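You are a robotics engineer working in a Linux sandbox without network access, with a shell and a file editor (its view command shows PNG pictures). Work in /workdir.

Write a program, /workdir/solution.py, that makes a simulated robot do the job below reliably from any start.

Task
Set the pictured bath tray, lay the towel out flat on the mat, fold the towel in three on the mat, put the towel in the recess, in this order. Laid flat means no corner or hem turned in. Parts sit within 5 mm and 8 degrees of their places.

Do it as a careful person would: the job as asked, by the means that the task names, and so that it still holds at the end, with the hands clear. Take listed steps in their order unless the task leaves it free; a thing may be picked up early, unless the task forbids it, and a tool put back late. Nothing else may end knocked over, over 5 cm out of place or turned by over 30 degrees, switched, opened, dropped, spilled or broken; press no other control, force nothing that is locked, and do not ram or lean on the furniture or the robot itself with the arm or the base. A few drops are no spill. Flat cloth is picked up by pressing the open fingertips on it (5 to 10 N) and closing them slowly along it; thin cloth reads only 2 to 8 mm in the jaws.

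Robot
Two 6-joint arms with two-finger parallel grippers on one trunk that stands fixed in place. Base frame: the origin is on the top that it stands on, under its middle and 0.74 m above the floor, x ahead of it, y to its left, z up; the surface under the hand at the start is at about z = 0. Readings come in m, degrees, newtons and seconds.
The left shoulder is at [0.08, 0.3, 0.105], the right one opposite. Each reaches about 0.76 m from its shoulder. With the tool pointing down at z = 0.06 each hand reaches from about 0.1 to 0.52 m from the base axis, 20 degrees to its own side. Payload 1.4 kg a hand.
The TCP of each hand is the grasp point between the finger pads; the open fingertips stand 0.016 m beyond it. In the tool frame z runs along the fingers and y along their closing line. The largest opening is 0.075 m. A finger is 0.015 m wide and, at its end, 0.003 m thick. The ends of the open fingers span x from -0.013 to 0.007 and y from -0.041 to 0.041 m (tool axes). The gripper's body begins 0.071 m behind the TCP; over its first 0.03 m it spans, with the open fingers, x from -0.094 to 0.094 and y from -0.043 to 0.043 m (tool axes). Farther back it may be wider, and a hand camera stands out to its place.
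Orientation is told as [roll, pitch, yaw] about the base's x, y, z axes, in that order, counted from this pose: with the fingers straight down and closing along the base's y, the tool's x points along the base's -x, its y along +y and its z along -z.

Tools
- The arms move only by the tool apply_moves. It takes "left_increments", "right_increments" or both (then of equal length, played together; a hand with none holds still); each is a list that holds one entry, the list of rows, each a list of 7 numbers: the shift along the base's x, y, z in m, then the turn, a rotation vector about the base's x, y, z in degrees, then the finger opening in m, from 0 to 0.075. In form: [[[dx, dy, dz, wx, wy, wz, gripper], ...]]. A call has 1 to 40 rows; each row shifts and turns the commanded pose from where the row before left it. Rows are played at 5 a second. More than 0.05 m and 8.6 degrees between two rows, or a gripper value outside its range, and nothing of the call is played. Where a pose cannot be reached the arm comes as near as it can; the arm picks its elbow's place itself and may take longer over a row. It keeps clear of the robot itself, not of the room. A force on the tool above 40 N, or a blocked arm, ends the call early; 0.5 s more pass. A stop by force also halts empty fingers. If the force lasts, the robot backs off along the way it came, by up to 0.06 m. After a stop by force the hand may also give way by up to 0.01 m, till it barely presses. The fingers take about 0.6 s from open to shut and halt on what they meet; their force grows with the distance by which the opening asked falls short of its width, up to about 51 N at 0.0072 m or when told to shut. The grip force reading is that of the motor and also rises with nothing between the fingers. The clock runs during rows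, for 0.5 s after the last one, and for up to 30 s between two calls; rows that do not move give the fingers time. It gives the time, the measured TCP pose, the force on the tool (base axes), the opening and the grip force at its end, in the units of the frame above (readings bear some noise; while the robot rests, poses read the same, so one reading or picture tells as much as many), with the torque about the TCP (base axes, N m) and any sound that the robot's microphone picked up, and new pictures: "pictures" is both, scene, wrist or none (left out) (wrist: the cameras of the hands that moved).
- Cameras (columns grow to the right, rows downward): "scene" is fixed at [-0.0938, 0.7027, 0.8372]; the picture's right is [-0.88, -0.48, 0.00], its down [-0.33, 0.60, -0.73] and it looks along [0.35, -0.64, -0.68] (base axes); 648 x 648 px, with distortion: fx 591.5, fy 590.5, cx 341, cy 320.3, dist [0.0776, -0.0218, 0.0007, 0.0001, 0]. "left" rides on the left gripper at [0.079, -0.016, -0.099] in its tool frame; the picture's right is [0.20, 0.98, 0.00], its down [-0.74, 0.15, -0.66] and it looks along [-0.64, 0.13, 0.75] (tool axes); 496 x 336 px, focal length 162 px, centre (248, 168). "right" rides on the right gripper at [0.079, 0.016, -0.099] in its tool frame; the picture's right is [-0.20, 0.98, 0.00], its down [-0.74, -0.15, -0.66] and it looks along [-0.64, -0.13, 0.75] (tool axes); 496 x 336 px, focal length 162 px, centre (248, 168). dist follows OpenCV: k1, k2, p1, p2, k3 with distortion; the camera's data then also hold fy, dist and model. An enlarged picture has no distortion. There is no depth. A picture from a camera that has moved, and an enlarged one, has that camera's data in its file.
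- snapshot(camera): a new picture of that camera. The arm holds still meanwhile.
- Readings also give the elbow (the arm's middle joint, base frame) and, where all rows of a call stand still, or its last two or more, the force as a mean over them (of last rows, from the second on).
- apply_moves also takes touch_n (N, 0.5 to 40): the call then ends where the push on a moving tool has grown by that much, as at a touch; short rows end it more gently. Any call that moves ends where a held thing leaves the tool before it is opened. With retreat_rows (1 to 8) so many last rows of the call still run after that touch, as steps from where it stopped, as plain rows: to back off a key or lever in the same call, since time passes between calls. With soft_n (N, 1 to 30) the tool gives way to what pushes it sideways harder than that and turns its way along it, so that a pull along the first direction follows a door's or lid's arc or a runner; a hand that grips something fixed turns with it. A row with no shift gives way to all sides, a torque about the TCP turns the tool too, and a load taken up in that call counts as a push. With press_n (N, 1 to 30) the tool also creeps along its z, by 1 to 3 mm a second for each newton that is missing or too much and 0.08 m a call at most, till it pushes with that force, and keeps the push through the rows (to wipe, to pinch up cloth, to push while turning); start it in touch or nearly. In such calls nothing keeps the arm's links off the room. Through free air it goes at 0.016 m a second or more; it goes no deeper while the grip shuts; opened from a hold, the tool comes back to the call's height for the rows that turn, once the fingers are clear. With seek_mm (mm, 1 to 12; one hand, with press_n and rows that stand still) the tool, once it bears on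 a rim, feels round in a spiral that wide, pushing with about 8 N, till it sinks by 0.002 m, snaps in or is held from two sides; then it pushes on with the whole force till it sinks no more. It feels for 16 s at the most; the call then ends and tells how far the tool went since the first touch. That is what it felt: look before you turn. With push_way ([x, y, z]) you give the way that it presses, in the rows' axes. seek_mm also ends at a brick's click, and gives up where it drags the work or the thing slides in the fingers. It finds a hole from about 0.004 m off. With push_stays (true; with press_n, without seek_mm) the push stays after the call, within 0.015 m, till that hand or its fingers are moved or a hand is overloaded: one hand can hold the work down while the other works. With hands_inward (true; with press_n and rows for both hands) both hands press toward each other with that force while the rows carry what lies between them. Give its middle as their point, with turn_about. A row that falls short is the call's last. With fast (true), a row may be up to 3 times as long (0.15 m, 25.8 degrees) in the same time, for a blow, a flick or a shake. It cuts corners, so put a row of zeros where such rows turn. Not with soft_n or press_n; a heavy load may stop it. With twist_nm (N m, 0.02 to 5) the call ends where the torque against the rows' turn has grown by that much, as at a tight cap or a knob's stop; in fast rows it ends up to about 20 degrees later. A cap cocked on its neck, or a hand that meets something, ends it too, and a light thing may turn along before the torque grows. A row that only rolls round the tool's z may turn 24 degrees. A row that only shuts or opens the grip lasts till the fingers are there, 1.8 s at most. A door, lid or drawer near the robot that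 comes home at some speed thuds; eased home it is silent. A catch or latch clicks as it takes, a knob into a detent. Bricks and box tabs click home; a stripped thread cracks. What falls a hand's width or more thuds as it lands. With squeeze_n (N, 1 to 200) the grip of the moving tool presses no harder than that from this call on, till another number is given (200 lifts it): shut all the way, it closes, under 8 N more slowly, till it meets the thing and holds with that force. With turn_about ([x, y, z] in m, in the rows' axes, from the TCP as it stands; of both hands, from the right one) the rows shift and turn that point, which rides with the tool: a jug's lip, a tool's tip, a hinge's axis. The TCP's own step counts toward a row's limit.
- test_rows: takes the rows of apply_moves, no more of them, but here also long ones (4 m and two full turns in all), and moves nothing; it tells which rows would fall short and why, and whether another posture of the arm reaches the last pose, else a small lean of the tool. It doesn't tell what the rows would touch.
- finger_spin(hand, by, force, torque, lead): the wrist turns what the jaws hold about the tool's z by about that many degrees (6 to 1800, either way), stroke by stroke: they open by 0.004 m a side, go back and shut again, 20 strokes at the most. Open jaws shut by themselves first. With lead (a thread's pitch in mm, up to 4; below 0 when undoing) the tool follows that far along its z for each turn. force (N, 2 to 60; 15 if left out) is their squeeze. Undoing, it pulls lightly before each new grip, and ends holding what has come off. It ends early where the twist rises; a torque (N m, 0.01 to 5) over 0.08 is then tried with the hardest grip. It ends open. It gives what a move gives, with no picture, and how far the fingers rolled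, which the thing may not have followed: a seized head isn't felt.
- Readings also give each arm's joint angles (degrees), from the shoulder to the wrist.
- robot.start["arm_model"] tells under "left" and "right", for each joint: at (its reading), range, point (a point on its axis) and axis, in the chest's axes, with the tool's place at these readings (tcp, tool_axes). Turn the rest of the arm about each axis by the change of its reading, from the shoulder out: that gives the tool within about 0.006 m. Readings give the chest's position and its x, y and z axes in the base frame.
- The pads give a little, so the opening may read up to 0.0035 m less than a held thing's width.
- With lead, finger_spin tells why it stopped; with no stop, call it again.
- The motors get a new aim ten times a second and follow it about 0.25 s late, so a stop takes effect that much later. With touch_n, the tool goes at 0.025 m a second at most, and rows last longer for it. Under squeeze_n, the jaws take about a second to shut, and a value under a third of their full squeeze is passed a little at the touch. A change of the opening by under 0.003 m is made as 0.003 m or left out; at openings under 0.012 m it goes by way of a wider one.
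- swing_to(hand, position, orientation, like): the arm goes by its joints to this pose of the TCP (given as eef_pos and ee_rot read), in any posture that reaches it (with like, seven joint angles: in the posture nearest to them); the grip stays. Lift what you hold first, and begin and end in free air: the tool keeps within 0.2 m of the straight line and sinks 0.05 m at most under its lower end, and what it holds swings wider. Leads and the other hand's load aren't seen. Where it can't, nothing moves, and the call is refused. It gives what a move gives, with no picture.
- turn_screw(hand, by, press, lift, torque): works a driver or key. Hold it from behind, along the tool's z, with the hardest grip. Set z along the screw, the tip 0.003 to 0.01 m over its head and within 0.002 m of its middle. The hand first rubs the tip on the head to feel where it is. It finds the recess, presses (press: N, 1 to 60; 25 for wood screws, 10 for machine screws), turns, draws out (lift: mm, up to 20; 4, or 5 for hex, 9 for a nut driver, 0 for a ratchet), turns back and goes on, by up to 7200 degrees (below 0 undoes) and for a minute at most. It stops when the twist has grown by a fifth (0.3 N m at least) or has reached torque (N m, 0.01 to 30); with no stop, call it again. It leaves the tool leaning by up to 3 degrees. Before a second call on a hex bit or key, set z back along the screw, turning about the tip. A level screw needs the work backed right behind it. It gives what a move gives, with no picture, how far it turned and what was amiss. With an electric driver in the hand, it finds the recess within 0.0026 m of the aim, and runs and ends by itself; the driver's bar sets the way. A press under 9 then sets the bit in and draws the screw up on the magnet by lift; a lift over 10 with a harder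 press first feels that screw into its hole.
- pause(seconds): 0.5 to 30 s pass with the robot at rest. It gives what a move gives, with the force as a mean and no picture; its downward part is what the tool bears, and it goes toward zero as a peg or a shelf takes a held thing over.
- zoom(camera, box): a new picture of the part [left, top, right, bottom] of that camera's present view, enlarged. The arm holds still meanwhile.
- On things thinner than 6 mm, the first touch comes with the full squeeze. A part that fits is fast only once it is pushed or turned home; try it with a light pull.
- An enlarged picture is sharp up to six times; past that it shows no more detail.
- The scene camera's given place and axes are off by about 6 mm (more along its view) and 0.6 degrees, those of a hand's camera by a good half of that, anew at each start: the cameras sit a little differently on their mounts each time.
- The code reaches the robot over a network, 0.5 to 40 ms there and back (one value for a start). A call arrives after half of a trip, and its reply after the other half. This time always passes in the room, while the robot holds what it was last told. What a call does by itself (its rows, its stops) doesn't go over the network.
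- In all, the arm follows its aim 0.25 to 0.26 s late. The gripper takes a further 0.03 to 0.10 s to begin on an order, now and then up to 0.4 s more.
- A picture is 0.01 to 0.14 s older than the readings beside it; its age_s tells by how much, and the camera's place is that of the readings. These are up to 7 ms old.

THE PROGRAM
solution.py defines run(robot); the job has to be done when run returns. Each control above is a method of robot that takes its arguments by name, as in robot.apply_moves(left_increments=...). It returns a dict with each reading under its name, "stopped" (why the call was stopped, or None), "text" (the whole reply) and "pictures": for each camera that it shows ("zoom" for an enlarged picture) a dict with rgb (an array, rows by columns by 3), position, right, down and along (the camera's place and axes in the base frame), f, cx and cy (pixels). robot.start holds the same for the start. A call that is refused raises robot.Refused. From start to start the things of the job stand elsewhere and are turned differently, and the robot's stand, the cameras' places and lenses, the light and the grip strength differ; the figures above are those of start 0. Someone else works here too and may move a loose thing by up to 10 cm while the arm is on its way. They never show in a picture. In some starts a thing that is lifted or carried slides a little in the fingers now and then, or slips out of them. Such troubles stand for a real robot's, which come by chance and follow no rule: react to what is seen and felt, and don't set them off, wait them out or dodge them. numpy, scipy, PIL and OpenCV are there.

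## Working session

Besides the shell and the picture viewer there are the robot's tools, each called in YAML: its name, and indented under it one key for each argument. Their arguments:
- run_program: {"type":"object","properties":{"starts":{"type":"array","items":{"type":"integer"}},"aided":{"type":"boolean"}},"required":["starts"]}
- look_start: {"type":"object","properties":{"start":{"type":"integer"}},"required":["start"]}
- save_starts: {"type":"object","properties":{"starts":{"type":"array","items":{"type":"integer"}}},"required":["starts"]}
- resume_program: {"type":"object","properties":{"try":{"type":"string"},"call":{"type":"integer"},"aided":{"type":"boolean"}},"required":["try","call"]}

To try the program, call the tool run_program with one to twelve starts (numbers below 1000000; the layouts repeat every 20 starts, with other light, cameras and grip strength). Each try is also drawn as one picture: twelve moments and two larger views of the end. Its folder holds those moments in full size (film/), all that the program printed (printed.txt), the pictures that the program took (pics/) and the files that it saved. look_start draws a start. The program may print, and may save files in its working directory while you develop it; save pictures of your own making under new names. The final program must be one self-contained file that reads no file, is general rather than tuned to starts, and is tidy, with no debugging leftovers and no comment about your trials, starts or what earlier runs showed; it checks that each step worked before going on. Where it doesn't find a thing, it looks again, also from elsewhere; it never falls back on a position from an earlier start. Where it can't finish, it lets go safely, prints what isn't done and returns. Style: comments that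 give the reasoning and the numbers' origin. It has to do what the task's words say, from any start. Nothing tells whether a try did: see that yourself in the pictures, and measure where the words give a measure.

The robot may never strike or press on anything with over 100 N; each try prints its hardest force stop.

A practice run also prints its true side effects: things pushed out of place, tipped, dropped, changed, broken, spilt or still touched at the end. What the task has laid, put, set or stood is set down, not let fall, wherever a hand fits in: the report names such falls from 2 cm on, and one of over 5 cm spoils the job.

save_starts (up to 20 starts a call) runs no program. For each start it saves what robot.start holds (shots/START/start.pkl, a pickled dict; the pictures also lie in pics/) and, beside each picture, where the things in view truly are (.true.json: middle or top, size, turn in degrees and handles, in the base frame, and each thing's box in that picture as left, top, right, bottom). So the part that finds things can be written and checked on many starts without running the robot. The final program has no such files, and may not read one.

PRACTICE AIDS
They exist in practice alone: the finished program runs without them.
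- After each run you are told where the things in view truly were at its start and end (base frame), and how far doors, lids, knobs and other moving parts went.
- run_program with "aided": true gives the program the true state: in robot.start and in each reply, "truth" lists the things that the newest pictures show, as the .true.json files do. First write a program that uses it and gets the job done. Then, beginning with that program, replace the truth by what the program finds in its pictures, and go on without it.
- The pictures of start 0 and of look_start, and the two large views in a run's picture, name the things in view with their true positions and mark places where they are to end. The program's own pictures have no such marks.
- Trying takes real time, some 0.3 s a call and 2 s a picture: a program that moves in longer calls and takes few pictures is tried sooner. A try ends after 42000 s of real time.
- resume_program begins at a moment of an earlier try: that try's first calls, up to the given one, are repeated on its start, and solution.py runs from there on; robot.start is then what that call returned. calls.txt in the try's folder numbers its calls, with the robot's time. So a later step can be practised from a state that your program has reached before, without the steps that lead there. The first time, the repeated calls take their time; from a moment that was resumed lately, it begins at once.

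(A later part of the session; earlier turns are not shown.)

```bash
cd /workdir; ls; wc -l src/*.py; cat src/a_geometry.py
```

```text
dev
pics
runs
shots
solution.py
src
start0
v
   325 src/a_geometry.py
   496 src/b_vision.py
   392 src/c_motion.py
   209 src/d_things.py
   399 src/e_tray.py
   663 src/f_towel.py
    54 src/g_main.py
  2538 total
import collections
import contextlib
import copy
import functools
import itertools
import math
import re

import cv2
import numpy as np
from scipy import ndimage
from scipy.spatial.distance import cdist
from scipy.spatial.transform import Rotation

# Lengths are in metres and angles in radians unless a name or comment says degrees.
# A pose is a 4x4 matrix in the base frame.
DEG = math.pi / 180
UP = np.array([0.0, 0.0, 1.0])
FULL_OPEN = 0.075
AJAR = 0.014  # nearly shut fingers hide least from the camera; below 0.012 they move slowly
TIP = 0.016  # the fingertips stand this far beyond the TCP


class Trouble(Exception):
    """A step could not be done; the text says which."""


def excused():
    """For steps of a recovery, which has to go on whether or not they work."""
    return contextlib.suppress(Trouble)


# ---------------------------------------------------------------- geometry

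def rot(vector):
    return cv2.Rodrigues(np.asarray(vector, float))[0]


def rotvec(matrix):
    return Rotation.from_matrix(matrix).as_rotvec()


def pose(place, axes=None):
    result = np.eye(4)
    result[:3, 3] = place
    if axes is not None:
        result[:3, :3] = axes
    return result


def flat_pose(x, y, yaw, z=0.0):
    return pose([x, y, z], rot(yaw * UP))


def apply(frame, points):
    return np.asarray(points, float) @ frame[:3, :3].T + frame[:3, 3]


def inverse(frame):
    return pose(-frame[:3, :3].T @ frame[:3, 3], frame[:3, :3].T)


def nudged(frame, step):
    """The pose shifted by step[:3] and turned about its own origin by step[3:] (base axes)."""
    return pose(frame[:3, 3] + step[:3], rot(step[3:]) @ frame[:3, :3])


def shifted(frame, shift):
    return pose(frame[:3, 3] + shift, frame[:3, :3])


def between(start, end, share):
    turn = rotvec(end[:3, :3] @ start[:3, :3].T)
    return nudged(start, share * np.r_[end[:3, 3] - start[:3, 3], turn])


def norm(vector):
    return float(np.linalg.norm(vector))


def unit(vector):
    return np.asarray(vector, float) / max(norm(vector), 1e-12)


def heading(vector):
    return math.atan2(vector[1], vector[0])


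def level(angle):
    return np.array([math.cos(angle), math.sin(angle), 0.0])


def wrap(angle, period=2 * math.pi):
    return (angle + period / 2) % period - period / 2


def tool_axes(yaw, tilt=0.0, toward=None):
    """Fingers down, turned by yaw, then leant by tilt so that they point toward a heading."""
    toward = yaw if toward is None else toward
    return rot(tilt * level(toward - 90 * DEG)) @ rot(yaw * UP) @ np.diag([-1.0, 1.0, -1.0])


def box_corners(xs, ys, zs):
    return np.array(list(itertools.product(xs, ys, zs)), float)


def solid_distance(gaps):
    """Signed distance to a solid from the gaps to its pairs of faces (last axis)."""
    return np.linalg.norm(np.maximum(gaps, 0), axis=-1) + np.minimum(gaps.max(axis=-1), 0)


def hand_solids(width):
    """Convex parts of the hand in the tool frame: two wedge fingers and the body.

    Tip and body sizes are from the robot's description, the wedges from its pictures."""
    wedge = np.vstack([box_corners((-0.008, 0.007), (0, 0.003), (TIP,)),
                       box_corners((-0.085, 0.007), (0, 0.022), (-0.062, -0.075))])
    fingers = [(wedge + [0, width / 2, 0]) * [1, side, 1] for side in (-1, 1)]
    return fingers + [box_corners((-0.09, -0.003), (-0.043, 0.043), (-0.064, -0.1))]


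# Points about 1 cm apart on these solids: on a finger whose inner face is y = 0, and on the body.
FINGER_SKIN = np.array([(x, y, TIP - 0.078 * share) for share in np.linspace(0, 1, 9)
                        for x in np.linspace(-0.008 - 0.077 * share, 0.007, 2 + round(7 * share))
                        for y in (0, 0.003 + 0.019 * share)])
BODY_SKIN = box_corners(np.linspace(-0.09, -0.003, 7), np.linspace(-0.043, 0.043, 7), (-0.064, -0.095))


def as_balls(points):
    return np.column_stack([points, np.zeros(len(points))])


def ball_gaps(balls, others):
    return cdist(balls[:, :3], others[:, :3]) - others[:, 3] - balls[:, 3:]


# ---------------------------------------------------------------- the arm

class Arm:
    """One arm: base yaw, three pitches, wrist yaw and roll.

    Joint vectors are motor angles. `error` holds what the calibration has learnt of how the
    real arm differs from them, so `hand` and `solve` deal in true poses."""

    # With these motor angles the upper arm stands upright and the tool points along +x.
    STRAIGHT = np.radians([0, 0, 90, 0, 90, 0])
    AXES = np.array([[0, 0, 1], [0, 1, 0], [0, 1, 0], [0, 1, 0], [0, 0, 1], [1, 0, 0]], float)
    # One sigma of the unknowns: joint zeros (the description's 2 to 6 degrees), sag per N m
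    # of four joints, the camera's seat (shift, turn) and the arm's foot (shift, lean).
    ERROR_SIGMA = np.r_[[2.5 * DEG] * 6, np.radians([0.3, 0.3, 1.0, 1.0]),
                        [0.0035] * 3, [0.4 * DEG] * 3, [0.0015] * 3, [0.2 * DEG] * 2]

    def __init__(self, name, start):
        self.name = name
        model = start["arm_model"][name]
        self.used = [i for i, axis in enumerate(model["axis"]) if any(axis)]
        self.limits = np.radians(model["range"])[self.used]
        frame, points, axes = pose(start["chest position"]), [], []
        for i, angle in zip(self.used, self.STRAIGHT):
            axis, point = unit(model["axis"][i]), np.array(model["point"][i])
            points.append(apply(frame, point))
            axes.append(frame[:3, :3] @ axis)
            turn = rot(axis * (angle - model["at"][i] * DEG))
            frame = frame @ pose(point - turn @ point, turn)
        self.signs = np.sign(np.sum(np.array(axes) * self.AXES, axis=1))
        points[4] = points[5] = np.array([points[4][0], points[0][1], points[5][2]])  # where both axes cross
        self.foot = points[0]
        self.base = np.array([[*self.foot[:2], z, 0.052] for z in (0.03, 0.1)])  # as balls
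        self.links = np.diff(points + [apply(frame, model["tcp"])], axis=0) * [1, 0, 1]
        self.error = np.zeros(len(self.ERROR_SIGMA))
        self.margin = 0.0  # extra room from the robot's own parts, once its guard has stopped the arm
        # Friction stops each joint about this far short of its command.
        self.lag = np.radians([0.33, 0.8, 0.9, 0.45, 0.4, 0.7])
        self.read(start)
        self.command = self.q.copy()
        self.grip = min(self.width, FULL_OPEN)
        self.mount = inverse(self.chain(self.q)[0]) @ camera_pose(start["pictures"][name])

    def read(self, reply):
        axes = Rotation.from_euler("xyz", reply[self.name + "_ee_rot"], degrees=True).as_matrix()
        self.read_pose(pose(reply[self.name + "_eef_pos"], axes @ tool_axes(0)),
                       np.radians(reply[self.name + "_joint angles"])[self.used])
        self.width = reply[self.name + "_gripper_width"]

    def read_pose(self, tool, rough):
        """Poses are read ten times finer than the joints, so the angles are taken from them."""
        fine = self.unchain(tool)
        self.q = fine if fine is not None and np.abs(fine - rough).max() < 2 * DEG else rough

    def chain(self, q):
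        """Tool pose, joint points and joint axes of a perfect arm."""
        axes, place, points, hinges = np.eye(3), self.foot, [], []
        for axis, link, sign, angle in zip(self.AXES, self.links, self.signs, q - self.STRAIGHT):
            points.append(place)
            hinges.append(sign * axes @ axis)
            axes = axes @ rot(axis * sign * angle)
            place = place + axes @ link
        tool = axes @ np.array([[0, 0, 1.0], [0, 1, 0], [-1, 0, 0]])
        return pose(place, tool), np.array(points), np.array(hinges)

    def unchain(self, tool):
        """The inverse of `chain` with the elbow up, or None."""
        wrist = apply(tool, [self.links[5][2], 0, -self.links[5][0]]) - self.foot
        swing = heading(wrist)
        along, across, up = rot(-swing * UP) @ tool[:3, 2]
        pitch, yaw = math.atan2(-up, along), math.asin(np.clip(across, -1, 1))
        r = math.hypot(*wrist[:2]) - self.links[0][0] - self.links[3][0] * math.cos(pitch)
        z = wrist[2] - self.links[0][2] + self.links[3][0] * math.sin(pitch)
        upper, fore = norm(self.links[1]), norm(self.links[2])
        cosine = (r * r + z * z - upper * upper - fore * fore) / (2 * upper * fore)
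        if abs(cosine) > 1:
            return None
        bend = math.acos(cosine)
        shoulder = math.atan2(r, z) - math.atan2(fore * math.sin(bend), upper + fore * cosine)
        elbow = bend - math.atan2(self.links[2][0], self.links[2][2])
        closing = (rot(swing * UP) @ rot([0, pitch, 0]) @ rot(yaw * UP)).T @ tool[:3, 1]
        angles = [swing, shoulder, elbow, wrap(pitch - shoulder - elbow), yaw,
                  math.atan2(closing[2], closing[1])]
        return self.STRAIGHT + self.signs * angles

    def load(self, q):
        """Rough gravity torque (N m) on the three pitches and the wrist yaw; sag grows with it."""
        _, shoulder, elbow, wrist, yaw, _ = (q - self.STRAIGHT) * self.signs
        pitch = shoulder + elbow + wrist
        hand = 1.5 * math.cos(pitch) * math.cos(yaw)
        fore = hand + 5.0 * math.cos(shoulder + elbow - 0.24)
        return np.array([fore + 8.3 * math.sin(shoulder), fore, hand,
                         -self.signs[4] * math.sin(pitch) * math.sin(yaw)])

    def slip(self, q):
        """True joint angles less the motors' angles."""
        return self.error[:6] + np.r_[0, self.error[6:10] * self.load(q), 0]

    def stand(self):
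        """Shift and lean of the whole arm about its foot."""
        lean = rot(np.r_[self.error[19:21], 0])
        return pose(self.foot + self.error[16:19] - lean @ self.foot, lean)

    def hand(self, q=None):
        q = self.q if q is None else q
        return self.stand() @ self.chain(q + self.slip(q))[0]

    def camera(self, q=None):
        return self.hand(q) @ nudged(self.mount, self.error[10:16])

    def camera_slopes(self, q):
        """How the camera shifts and turns with each entry of `error`."""
        tool, points, hinges = self.chain(q + self.slip(q))
        eye = apply(tool, self.mount[:3, 3])
        joints = np.vstack([np.cross(hinges, eye - points).T, hinges.T])
        lean = np.vstack([np.cross(np.eye(3)[:2], eye - self.foot).T, np.eye(3)[:, :2]])
        return np.hstack([joints, joints[:, 1:5] * self.load(q), np.kron(np.eye(2), tool[:3, :3]),
                          np.eye(6)[:, :3], lean])

    def solve(self, tool, margin=2.5 * DEG):
        """Motor angles that put the real hand at this pose, or None."""
        true = self.unchain(inverse(self.stand()) @ tool)
        if true is None:
            return None
        q = true - self.slip(true - self.slip(true))
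        # A nearly straight elbow (14 degrees) makes the joints race, so it counts as a limit.
        inside = (q > self.limits[:, 0] + margin).all() and (q < self.limits[:, 1] - margin).all()
        return q if inside and q[2] > 28 * DEG else None

    def bearing(self, place):
        return heading(np.asarray(place[:2]) - self.foot[:2])

    def links_as_balls(self, q):
        """Balls (x, y, z, radius) round the camera with its stalk, the motors and the links."""
        tool, joints, hinges = self.chain(q + self.slip(q))
        eye = self.mount[:3, 3]
        local = [[*(eye + [0.003, 0, -0.004]), 0.019], [*(eye * [0.65, 1, 1.08]), 0.012],
                 [*(eye * [0.3, 1, 1.08]), 0.012], [-0.044, 0, -0.125, 0.04]]
        balls = [[*apply(tool, ball[:3]), ball[3]] for ball in local]
        balls += [[*joints[4], 0.04], [*(joints[4] + 0.06 * self.signs[4] * hinges[4]), 0.037]]
        for a, b in zip(joints[1:3], joints[2:4]):
            balls += [[*(a + share * (b - a)), 0.048] for share in (0.25, 0.5, 0.75, 1)]
        return np.array(balls)

    def own_gap(self, q):
        """How far the hand is from being stopped at its own foot or upper arm.

        The robot's guard keeps 20 mm from the balls round the foot, and 3 mm from those of the arm."""
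        links = self.links_as_balls(q)
        hand = np.vstack([as_balls(apply(self.hand(q), np.vstack([BODY_SKIN, FINGER_SKIN]))), links[:6]])
        return min(ball_gaps(hand, self.base).min() - 0.02, ball_gaps(hand, links[6:10]).min() - 0.003) - self.margin

    def bulk(self, q):
        """The whole arm as a few balls."""
        hand = apply(self.hand(q), [[-0.005, 0, -0.01], [-0.045, 0, -0.075]])
        return np.vstack([np.column_stack([hand, [0.045, 0.068]]), self.links_as_balls(q)])

    def aims(self, path):
        """Commands for a path of postures: each joint is sent past its aim by its friction's lag."""
        place, commands = self.q, [self.command]
        for q in path:
            moves = abs(q - place) > 0.06 * DEG
            commands.append(np.where(moves, q + self.lag * np.sign(q - place), commands[-1]))
            place = np.where(moves, q, place)
        return commands

    def anchor(self, before, commands):
        """Infer the standing command from where the joints came to rest, as it cannot be read.

        A joint that was last sent one way lags on that side; without known commands (after
        a stop or a press) its own movement tells the side."""
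        if commands is None:
            side = np.where(abs(self.q - before) > 0.15 * DEG, np.sign(self.q - before), 0)
        else:
            side = np.zeros(6)
            for step in np.diff(commands, axis=0):
                side = np.where(step != 0, np.sign(step), side)
        self.command = self.q + np.where(side != 0, side * self.lag, np.clip(self.command - before, -self.lag, self.lag))

    def rows(self, commands, grips):
        tools = [self.chain(q)[0] for q in commands]
        return [[*(b[:3, 3] - a[:3, 3]), *(rotvec(b[:3, :3] @ a[:3, :3].T) / DEG), grip]
                for a, b, grip in zip(tools, tools[1:], grips)]


def camera_pose(picture):
    u, _, v = np.linalg.svd(np.array([picture["right"], picture["down"], picture["along"]]).T)
    return pose(picture["position"], u @ v)
```

```bash
cd /workdir; cat src/b_vision.py
```

```text
# ---------------------------------------------------------------- pictures

BALL = np.array([unit(way) for way in itertools.product((-1, 0, 1), repeat=3) if any(way)])


class View:
    """A picture with the pose of its camera and a mask of what the own hand hides."""

    def __init__(self, picture, frame, casts=None):
        """`casts` collects the table's hue as this camera has shown it so far."""
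        self.frame = frame
        self.rgb = np.asarray(picture["rgb"])
        self.size = np.array(self.rgb.shape[1::-1])
        self.focal = np.array([picture["f"], picture.get("fy", picture["f"])])
        self.centre = np.array([picture["cx"], picture["cy"]])
        self.dist = picture.get("dist")
        self.smooth = cv2.GaussianBlur(self.rgb.astype(np.float32), (0, 0), 0.7)
        self.white = self.find_white([] if casts is None else casts)
        self.hidden = np.zeros(self.rgb.shape[:2], np.float32)
        self.fitted = False  # whether tray or mat have confirmed the pose
        self.maps = {}

    def find_white(self, casts):
        """The table's colour: its hue is the commonest bright and nearly grey one, and stays
        with the camera; its brightness follows each picture's exposure."""
        pixels = self.smooth[::3, ::3].reshape(-1, 3)
        pixels = pixels[(pixels.max(axis=1) < 245) & (pixels[:, 1] > 110)]
        hues = tint(pixels, np.ones(3))[:, :2]
        counts, reds, blues = np.histogram2d(*hues.T, (30, 34), ((-0.1, 0.2), (-0.32, 0.02)), weights=pixels[:, 1] ** 3)
        red, blue = np.unravel_index(ndimage.gaussian_filter(counts, 1.2).argmax(), counts.shape)
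        if counts.any() and len(casts) < 7:
            casts.append([reds[red] + 0.005, blues[blue] + 0.005])
        red, blue = np.median(casts, axis=0) if casts else (0.04, -0.14)
        table = pixels[np.linalg.norm(hues - [red, blue], axis=1) < 0.04, 1]
        green = np.clip(np.percentile(table, 65), 150, 220) if len(table) > 200 else 178.0
        return (green + 6) * np.exp([red, 0, blue]) - 6

    def at(self, frame):
        other = copy.copy(self)
        other.frame = frame
        return other

    @property
    def eye(self):
        return self.frame[:3, 3]

    def depth(self, points):
        return (np.asarray(points) - self.eye) @ self.frame[:3, 2]

    def project(self, points):
        local = (np.asarray(points) - self.eye) @ self.frame[:3, :3]
        flat = local[..., :2] / np.maximum(local[..., 2:], 1e-3)
        if self.dist is not None:  # the tangential terms are below a tenth of a pixel
            square = np.minimum(np.sum(flat * flat, axis=-1, keepdims=True), 1.5)
            flat = flat * (1 + square * (self.dist[0] + square * (self.dist[1] + square * self.dist[4])))
        return flat * self.focal + self.centre

    def on_plane(self, pixels, z):
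        """Where the pixels' rays meet a level plane (for cameras without distortion)."""
        flat = (np.asarray(pixels, float) - self.centre) / self.focal
        rays = np.concatenate([flat, np.ones_like(flat[..., :1])], axis=-1) @ self.frame[:3, :3].T
        return self.eye + rays * (z - self.eye[2]) / np.minimum(rays[..., 2:], -1e-3)

    def sample(self, pixels, image=None):
        image = self.smooth if image is None else image
        grid = np.clip(pixels - 0.5, -9, 9999).astype(np.float32).reshape(-1, pixels.shape[-2], 2)
        values = cv2.remap(image, grid, None, cv2.INTER_LINEAR, borderMode=cv2.BORDER_REPLICATE)
        return values.reshape(pixels.shape[:-1] + image.shape[2:])

    def shows(self, pixels):
        inside = ((pixels > 1) & (pixels < self.size - 1)).all(axis=-1)
        return inside & (self.sample(pixels, self.hidden) < 0.1)

    def hide(self, points, rim=0.002):
        """Mask a convex solid, with a rim for the error of its place."""
        if self.depth(points).min() > 0.005:
            hull = cv2.convexHull(np.clip(self.project(points) - 0.5, -9999, 9999).round().astype(np.int32))
            cv2.fillConvexPoly(self.hidden, hull, 1.0)
            thickness = 2 * rim * self.focal[0] / self.depth(points).mean()
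            cv2.polylines(self.hidden, [hull], True, 1.0, max(1, round(thickness)))

    def hide_balls(self, balls):
        for *centre, radius in balls:
            if self.depth(centre) > 1.3 * radius:
                self.hide(centre + radius * BALL)

    def tint(self, pixels):
        return tint(self.sample(pixels), self.white)

    def looks(self, likeness):
        """How much each pixel looks like a material."""
        if likeness not in self.maps:
            self.maps[likeness] = likeness(tint(self.smooth, self.white)).astype(np.float32)
        return self.maps[likeness]

    def without(self, solids):
        """A copy in which these convex solids are masked too."""
        other = copy.copy(self)
        other.hidden = self.hidden.copy()
        for points in solids:
            other.hide(points)
        return other

    def telling(self, pixels):
        """Where the colour says something: not hidden, not burnt out, and not as dark as a motor."""
        colours = self.sample(pixels)
        return self.shows(pixels) & (colours.max(axis=-1) < 250) & (colours[..., 1] > 0.3 * self.white[1])


def tint(rgb, white):
    """Log red/green, log blue/green and log brightness against the table's colour; then the raw green.

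    The first two hardly change in shadow or with the camera's colour cast."""
    red, green, blue = np.moveaxis(np.log((rgb + 6.0) / (white + 6.0)), -1, 0)
    return np.stack([red - green, blue - green, green, rgb[..., 1]], axis=-1)


def above(value, limit, softness):
    return np.clip((value - limit) / (2 * softness) + 0.5, 0, 1)


def warmth(t):
    return t[..., 0] - t[..., 1]


def lightness(t):
    return t[..., 2]


def blueness(t):
    """Log blue/green, less the yellowness that shadows have here."""
    return t[..., 1] - 0.1 * np.minimum(t[..., 2], 0)


# How much a tint looks like each material, from 0 to 1. The limits lie between the tints that
# these materials and their usual backgrounds have in light and in shade.

def like_wood(t):
    return above(warmth(t), 0.35, 0.12) * above(t[..., 0], 0.0, 0.05)


def like_mat(t):
    return above(-t[..., 0], 0.17, 0.06) * above(-t[..., 1], -0.16, 0.05)


def like_towel(t):
    return above(t[..., 1], 0.17, 0.06) * above(t[..., 1] - t[..., 0], 0.26, 0.08)


def like_teal(t):
    return above(-t[..., 0], 0.42, 0.12) * above(t[..., 1] - 0.4 * t[..., 0], 0.05, 0.08)


def like_green(t):
    return above(-t[..., 0], 0.3, 0.08) * above(-t[..., 1] + 0.3 * t[..., 0], 0.02, 0.07)


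def like_purple(t):
    return above(t[..., 0], 0.12, 0.06) * above(t[..., 1], 0.18, 0.1)


def like_card(t):
    return above(t[..., 0], 0.11, 0.04) * above(-t[..., 1], 0.25, 0.08) * above(-t[..., 2], 0.2, 0.15)


def like_soap(t):
    yellow = above(-blueness(t), 0.11, 0.05) * above(t[..., 2] - t[..., 1], -0.6, 0.2)
    burnt_out = above(t[..., 3], 243, 7)
    return np.maximum(yellow, burnt_out) * above(t[..., 0], -0.2, 0.05) * above(-t[..., 0] - 0.25 * t[..., 1], -0.06, 0.03)


def like_slate(t):
    cool = blueness(t) - t[..., 0]
    grey_blue = above(cool, 0.09, 0.04) * above(-blueness(t), -0.24, 0.04) * above(t[..., 0], -0.3, 0.06)
    return np.maximum(grey_blue, like_black(t))


def like_black(t):
    return above(-t[..., 2], 1.0, 0.3) * above(-abs(t[..., 0]), -0.25, 0.08) * above(-t[..., 1], -0.2, 0.08)


def like_pale(t):
    return above(-np.hypot(t[..., 0], blueness(t)), -0.14, 0.05) * above(t[..., 2], -0.9, 0.25)


def like_clutter(t):
    """Any colour but those of the grey table and of the blue strip that the robot stands on."""
    strip = np.hypot(t[..., 0] + 0.15, blueness(t) - 0.28)
    return above(np.minimum(np.hypot(t[..., 0], blueness(t)), strip), 0.2, 0.04)


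def table_grid(x_range, y_range, step):
    """Points on the table; the first index runs along x, the second along y."""
    x, y = np.meshgrid(np.arange(*x_range, step), np.arange(*y_range, step), indexing="ij")
    return np.stack([x, y, np.zeros_like(x)], axis=-1)


# ---------------------------------------------------------------- fitting models to edges

# A kind of edge is a function of the tints inside and outside it. It gives how well they fit,
# and whether the picture gets brighter (1), darker (-1) or changes in any way (0) going outward.

def wood_ends(inner, outer):
    return (warmth(inner) > 0.2) & (warmth(inner) > warmth(outer) + 0.13), 0


def wood_darkens(inner, outer):
    return warmth(inner) > 0.2, -1


def hollow_ends(inner, outer):
    return (warmth(inner) > 0.15) & (warmth(outer) > 0.15), 1


def mat_ends(inner, outer):
    return (inner[..., 0] < -0.12) & (outer[..., 0] > inner[..., 0] + 0.06), 0


@functools.cache
def material_ends(likeness):
    def kind(inner, outer):
        inside = likeness(inner)
        return 0.25 + 0.3 * inside + 0.45 * np.maximum(inside - likeness(outer), 0), 0
    return kind


def find_edges(view, pixels, normals, kinds, reach):
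    """For each sample, the offset along its normal to the best edge within its reach (or NaN)."""
    span = math.ceil(reach.max()) + 2
    steps = np.arange(-span, span + 0.1, 0.5)
    line = pixels[:, None] + steps[None, :, None] * normals[:, None]
    along = normals[:, None, ::-1] * [1, -1]
    colours = sum(view.sample(line + k * along) for k in (-1, 0, 1)) / 3
    steps = steps[4:-4]
    change, tints = colours[:, 5:-3] - colours[:, 3:-5], tint(colours, view.white)
    slope, fitting = np.linalg.norm(change, axis=2), np.zeros(change.shape[:2])
    for kind in set(kinds):
        rows = kinds == kind
        fitting[rows], sign = kind(tints[rows, :-8], tints[rows, 8:])
        if sign:
            slope[rows] = sign * change[rows].sum(axis=2) / math.sqrt(3)
    fitting *= (slope >= np.roll(slope, 1, axis=1)) & (slope >= np.roll(slope, -1, axis=1))
    fitting *= view.shows(line[:, 4:-4]) & (abs(steps) < reach[:, None])
    # Grain grows with the root of the brightness; beyond 3 times the grain, nearness counts more.
    strength = slope / np.sqrt(colours[:, 4:-4].mean(axis=2) + 10)
    score = np.minimum(strength, 2.4 + 0.2 * strength) * np.exp(-0.7 * (steps / reach[:, None]) ** 2) * fitting
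    rows, best = np.arange(len(pixels)), np.clip(score.argmax(axis=1), 1, len(steps) - 2)
    before, peak, after = slope[rows, best - 1], slope[rows, best], slope[rows, best + 1]
    offsets = steps[best] + 0.25 * (before - after) / np.minimum(before - 2 * peak + after, -1e-6)
    return np.where(score[rows, best] > 0.5, offsets, np.nan)


def slopes_of(function, x):
    value = function(x)
    return value, np.stack([(function(x + 1e-6 * e) - value) / 1e-6 for e in np.eye(len(x))], axis=-1)


def fit_edges(model, prior, start=None, doubt=1.0):
    """Fit unknowns x (mean zero, covariance `prior`) so that a model's edges lie on the pictures'.

    model(x) yields (view, pixels_of, normals, kinds, pixels per metre) for each picture.
    The search narrows round by round from `doubt` times the prior's spread. Returns x, its
    covariance and the number of samples in view and of those that found their edge."""
    x = np.zeros(len(prior)) if start is None else start.copy()
    pull, covariance, count, found = np.linalg.inv(prior), prior, 0, 0
    for share in (1.0, 0.6, 0.3, 0.1, 0.0):
        parts, count = [], 0
        for view, pixels_of, normals, kinds, scale in model(x):
            pixels, slopes = slopes_of(pixels_of, x)
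            keep = view.shows(pixels) if len(pixels) else np.zeros(0, bool)
            if not keep.any():
                continue
            slopes = np.einsum("ni,nij->nj", normals, slopes)[keep]
            # Edges are good to a quarter of a pixel and the models to a quarter of a millimetre.
            noise = np.hypot(0.25, 0.00025 * scale[keep])
            spread = doubt * share * np.sqrt(np.einsum("ni,ij,nj->n", slopes, prior, slopes))
            reach = np.minimum(2.5 * spread + 1 + 3.5 * noise, 30)
            offsets = find_edges(view, pixels[keep], normals[keep], kinds[keep], reach)
            good = np.isfinite(offsets)
            parts.append(np.column_stack([offsets, noise, reach, slopes])[good])
            count += keep.sum()
        data = np.vstack(parts) if parts else np.zeros((0, 3 + len(x)))
        offsets, noise, reach, slopes = data[:, 0], data[:, 1], data[:, 2], data[:, 3:]
        step = np.zeros(len(x))
        for tolerance in (1.0, 0.5, 0.3, 0.2, 0.15, 0.15):
            misses = offsets - slopes @ step
            # Neighbouring samples err together, so each counts as a ninth of a measurement.
            weights = 1 / (1 + (misses / np.maximum(noise, tolerance * reach)) ** 2) / (3 * noise) ** 2
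            covariance = np.linalg.inv(pull + slopes.T @ (weights[:, None] * slopes))
            step = covariance @ (slopes.T @ (weights * offsets) - pull @ x)
        x = x + step
        found = int(np.sum(abs(offsets - slopes @ step) < 2.5 * noise))
    return x, covariance, int(count), found


def outward(view, points, tangents):
    """Outward picture normals of an outline that runs anticlockwise seen from above."""
    along = view.project(points + 1e-4 * tangents) - view.project(points)
    along /= np.linalg.norm(along, axis=1, keepdims=True) + 1e-12
    return along[:, ::-1] * [-1, 1]


# ---------------------------------------------------------------- tray and mat

# The tray in its own frame: x along its length toward the mouthwash hole, y toward the recess.
# Outer sizes are the product's; the hollows were measured in enlarged pictures.
TRAY_HALF = np.array([0.175, 0.125])
TRAY_TOP = 0.024
ROW_Y = -0.072
HOLE_X = {"mouthwash": 0.1365, "lotion": 0.0743, "bath oil": 0.012, "tub": -0.0582}
POCKET_X, POCKET_HALF = -0.135, np.array([0.027, 0.0382])
RECESS_Y, RECESS_HALF, RECESS_FLOOR = 0.049, np.array([0.1667, 0.0677]), 0.006
WALL_X = 0.41  # the wall behind the tray
# The corners of the instruction card, which leans back behind the tray's far end.
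CARD = np.vstack([box_corners((0.18, 0.29), (-0.16, 0.23), (0,)), box_corners((0.287,), (-0.16, 0.23), (0.275,))])
MAT_HALF = 0.185


def rectangle(centre, half, z, step, trim):
    """Points and tangents along a rectangle, anticlockwise, leaving out its rounded corners."""
    corners = np.asarray(centre) + np.asarray(half) * [[-1, -1], [1, -1], [1, 1], [-1, 1]]
    rows = []
    for a, b in zip(corners, np.roll(corners, -1, axis=0)):
        way = unit(b - a)
        rows += [[*(a + s * way), z, *way, 0] for s in np.arange(trim, norm(b - a) - trim, step)]
    return np.array(rows)


def circle(centre, radius, z, count):
    turn = np.linspace(0, 2 * math.pi, count, endpoint=False)
    cos, sin = np.cos(turn), np.sin(turn)
    return np.column_stack([centre[0] + radius * cos, centre[1] + radius * sin, z + 0 * cos, -sin, cos, 0 * cos])


# The hollows have a 2 mm chamfer; its lower edge is the one that shows.
TRAY_RIM = rectangle((0, 0), TRAY_HALF, TRAY_TOP - 0.0004, 0.006, 0.008)
TRAY_HOLLOWS = np.vstack(
    [rectangle((0, RECESS_Y), RECESS_HALF, TRAY_TOP - 0.002, 0.006, 0.008),
     rectangle((POCKET_X, ROW_Y), POCKET_HALF, TRAY_TOP - 0.002, 0.004, 0.004)]
    + [circle((x, ROW_Y), 0.0216 if name == "tub" else 0.0163, TRAY_TOP - 0.002, 20)
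       for name, x in HOLE_X.items()])
MAT_RIM = rectangle((0, 0), (MAT_HALF, MAT_HALF), 0.0, 0.006, 0.016)


def inside_rectangle(points, place, half):
    """Distance inside (positive) a rectangle at place = (x, y, yaw)."""
    local = apply(inverse(flat_pose(*place)), points)
    return np.min(half - abs(local[..., :2]), axis=-1)


def card_clearance(points, tray):
    """Rough distance to the instruction card."""
    x, y, z = np.moveaxis(apply(inverse(tray), points), -1, 0)
    gaps = np.stack([0.93 * (0.18 + 0.39 * z - x), abs(y - 0.035) - 0.195, z - 0.275], axis=-1)
    return solid_distance(gaps)


class Survey:
    """A Kalman filter over both arms' errors and the places of tray and mat.

    Every hand picture that shows some of their edges improves it, and gets its own exact pose."""

    # What the arm model leaves unexplained in one picture, and how far the tray may creep.
    PICTURE_NOISE = np.r_[[0.0009] * 3, [0.17 * DEG] * 3, 0.0002, 0.0002, 0.03 * DEG, [1e-5] * 3]

    def __init__(self, arms, tray, mat):
        self.arms = arms
        self.places = np.r_[tray, mat]
        # The scene camera's 6 mm and 0.6 degrees make about 2 cm on the table.
        sigma = np.r_[Arm.ERROR_SIGMA, Arm.ERROR_SIGMA, [0.02, 0.02, 3 * DEG] * 2]
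        self.covariance = np.diag(sigma ** 2)

    @property
    def tray(self):
        return flat_pose(*self.places[:3])

    @property
    def mat(self):
        return flat_pose(*self.places[3:])

    def doubt_tray(self):
        """Forget how exactly the tray's place was known."""
        self.covariance[-6:-3, -6:-3] += np.diag([0.03, 0.03, 8 * DEG]) ** 2

    def locate(self, view, arm, q):
        """The camera's pose as fitted to tray and mat, and whether the fit is sound."""
        count = len(Arm.ERROR_SIGMA)
        slopes = np.zeros((12, len(self.covariance)))
        first = self.arms.index(arm) * count
        slopes[:6, first:first + count] = arm.camera_slopes(q)
        slopes[6:, -6:] = np.eye(6)
        prior = slopes @ self.covariance @ slopes.T + np.diag(self.PICTURE_NOISE ** 2)
        vague = np.sqrt(np.diag(prior)[[0, 1, 2, 6, 7, 9, 10]].max()) > 0.03 or self.spread(view, prior) > 5
        start = self.fit_areas(view, prior) if vague else None
        doubt = min(1.0, 3 / max(self.spread(view, prior), 1e-6)) if vague else 1.0
        x, covariance, seen, found = fit_edges(lambda x: [self.edges(view, x)], prior, start, doubt)
        pull = np.linalg.inv(prior)
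        # 45 is far out for a chi-square of 12 degrees of freedom.
        if found < 25 or found < 0.35 * seen or x @ pull @ x > 45:
            return view.frame, False
        gain = self.covariance @ slopes.T @ pull
        change = gain @ x
        self.covariance = self.covariance - gain @ (prior - covariance) @ gain.T
        for k, each in enumerate(self.arms):
            each.error = each.error + change[k * count:(k + 1) * count]
        # Hand back the pose as measured against the tray's filtered place.
        fitted = flat_pose(*(self.places[:3] + x[6:9]))
        self.places = self.places + change[-6:]
        return self.tray @ inverse(fitted) @ nudged(view.frame, x[:6]), True

    def spread(self, view, prior):
        """How far off the expected edges may be, in pixels of a whole picture."""
        _, pixels_of, normals, _, _ = self.edges(view, np.zeros(12))
        pixels, slopes = slopes_of(pixels_of, np.zeros(12))
        keep = view.shows(pixels) if len(pixels) else []
        slopes = np.einsum("ni,nij->nj", normals, slopes)[keep]
        if not len(slopes):
            return 0.0
        spreads = np.sqrt(np.einsum("ni,ij,nj->n", slopes, prior, slopes))
        return float(np.percentile(spreads, 80)) * min(1.0, 170 / view.focal[0])

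    def edges(self, view, x):
        seen = view.at(nudged(view.frame, x[:6]))
        tray, mat = flat_pose(*(self.places[:3] + x[6:9])), flat_pose(*(self.places[3:] + x[9:]))
        samples = np.vstack([TRAY_RIM, TRAY_HOLLOWS, MAT_RIM])
        on_mat = (np.arange(len(samples)) >= len(samples) - len(MAT_RIM))[:, None]
        points = np.where(on_mat, apply(mat, samples[:, :3]), apply(tray, samples[:, :3]))
        tangents = np.where(on_mat, samples[:, 3:] @ mat[:3, :3].T, samples[:, 3:] @ tray[:3, :3].T)
        sight = seen.eye - points
        facing = np.sum(np.cross(tangents, UP) * sight, axis=1) > 0
        kinds = np.where(on_mat[:, 0], mat_ends, hollow_ends)
        kinds[:len(TRAY_RIM)] = np.where(facing[:len(TRAY_RIM)], wood_darkens, wood_ends)
        # The tray hides the mat's rim behind it, and the card stands on a part of it.
        grazing = points + sight * (TRAY_TOP + 0.003) / np.maximum(sight[:, 2:], 1e-3)
        covered = inside_rectangle(grazing, self.places[:3] + x[6:9], TRAY_HALF) > -0.002
        covered |= card_clearance(points, tray) < 0.004
        keep = (seen.depth(points) > 0.02) & ~(on_mat[:, 0] & covered)
        local, on_mat = samples[keep, :3], on_mat[keep]

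        def pixels_of(x):
            placed = np.where(on_mat, apply(flat_pose(*(self.places[3:] + x[9:])), local),
                              apply(flat_pose(*(self.places[:3] + x[6:9])), local))
            return view.at(nudged(view.frame, x[:6])).project(placed)

        normals = outward(seen, points[keep], tangents[keep])
        return view, pixels_of, normals, kinds[keep], view.focal[0] / seen.depth(points[keep])

    def fit_areas(self, view, prior):
        """A first fit, from afar: lay the tray on the wooden pixels and the mat on the green ones."""
        pixels = np.stack(np.meshgrid(*[np.arange(3.0, n, 6) for n in view.size]), axis=-1).reshape(-1, 2)
        colours = view.tint(pixels)
        ground = view.on_plane(pixels, 0.0)
        keep = view.telling(pixels) & (like_towel(colours) < 0.5)
        keep &= np.linalg.norm(ground - view.eye, axis=1) < 0.8
        pixels, colours = pixels[keep], colours[keep]
        labels = np.r_[like_wood(colours), like_mat(colours)]
        x, pull = np.zeros(12), np.linalg.inv(prior)

        def depths(x):
            seen = view.at(nudged(view.frame, x[:6]))
            tray = [inside_rectangle(seen.on_plane(pixels, z), self.places[:3] + x[6:9], TRAY_HALF)
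                    for z in (0.0, TRAY_TOP)]
            mat = inside_rectangle(seen.on_plane(pixels, 0.0), self.places[3:] + x[9:], MAT_HALF)
            return np.r_[np.maximum(*tray), np.where(tray[1] > 0, np.minimum(mat, -tray[1]), mat)]

        for blur in (0.015, 0.015, 0.012, 0.01, 0.008, 0.006, 0.005, 0.004, 0.003, 0.003):
            depth, slopes = slopes_of(depths, x)
            share = 0.5 + 0.5 * np.tanh(depth / blur / 2)
            slopes = slopes * (share * (1 - share) / blur)[:, None]
            x = x + np.linalg.solve(pull + slopes.T @ slopes, slopes.T @ (labels - share) - pull @ x)
        return x


def find_rectangle(views, likeness, half, z):
    """(x, y, yaw) of the rectangle of this colour within reach, or None; hidden parts do no harm."""
    step = 0.005
    grid = table_grid((0.0, 0.7), (-0.75, 0.75), step)
    votes, voters = 0.0, 1e-6
    for view in views:
        pixels = view.project(grid + z * UP)
        voting = view.telling(pixels) & (view.depth(grid) > 0.02)
        votes, voters = votes + voting * likeness(view.tint(pixels)), voters + voting
    mask = np.minimum(2 * votes / voters, 1).astype(np.float32)
    reach = step * math.ceil((norm(half) + 0.04) / step)
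    patch = table_grid((-reach, reach + step / 2), (-reach, reach + step / 2), step)
    best = (0.4 * 4 * half[0] * half[1] / step ** 2, None)  # at least 40 % of it must show
    for yaw in np.radians(np.arange(-90, 90, 3) if half[0] != half[1] else np.arange(-45, 45, 3)):
        depth = inside_rectangle(patch, (0, 0, yaw), half)
        kernel = np.where(depth > 0, 1.0, -1.0 * (depth > -0.03)).astype(np.float32)
        score = cv2.filter2D(mask, -1, kernel, borderType=cv2.BORDER_CONSTANT)
        cell = np.unravel_index(score.argmax(), score.shape)
        if score[cell] > best[0]:
            best = (score[cell], np.r_[grid[cell][:2], yaw])
    return best[1]
```

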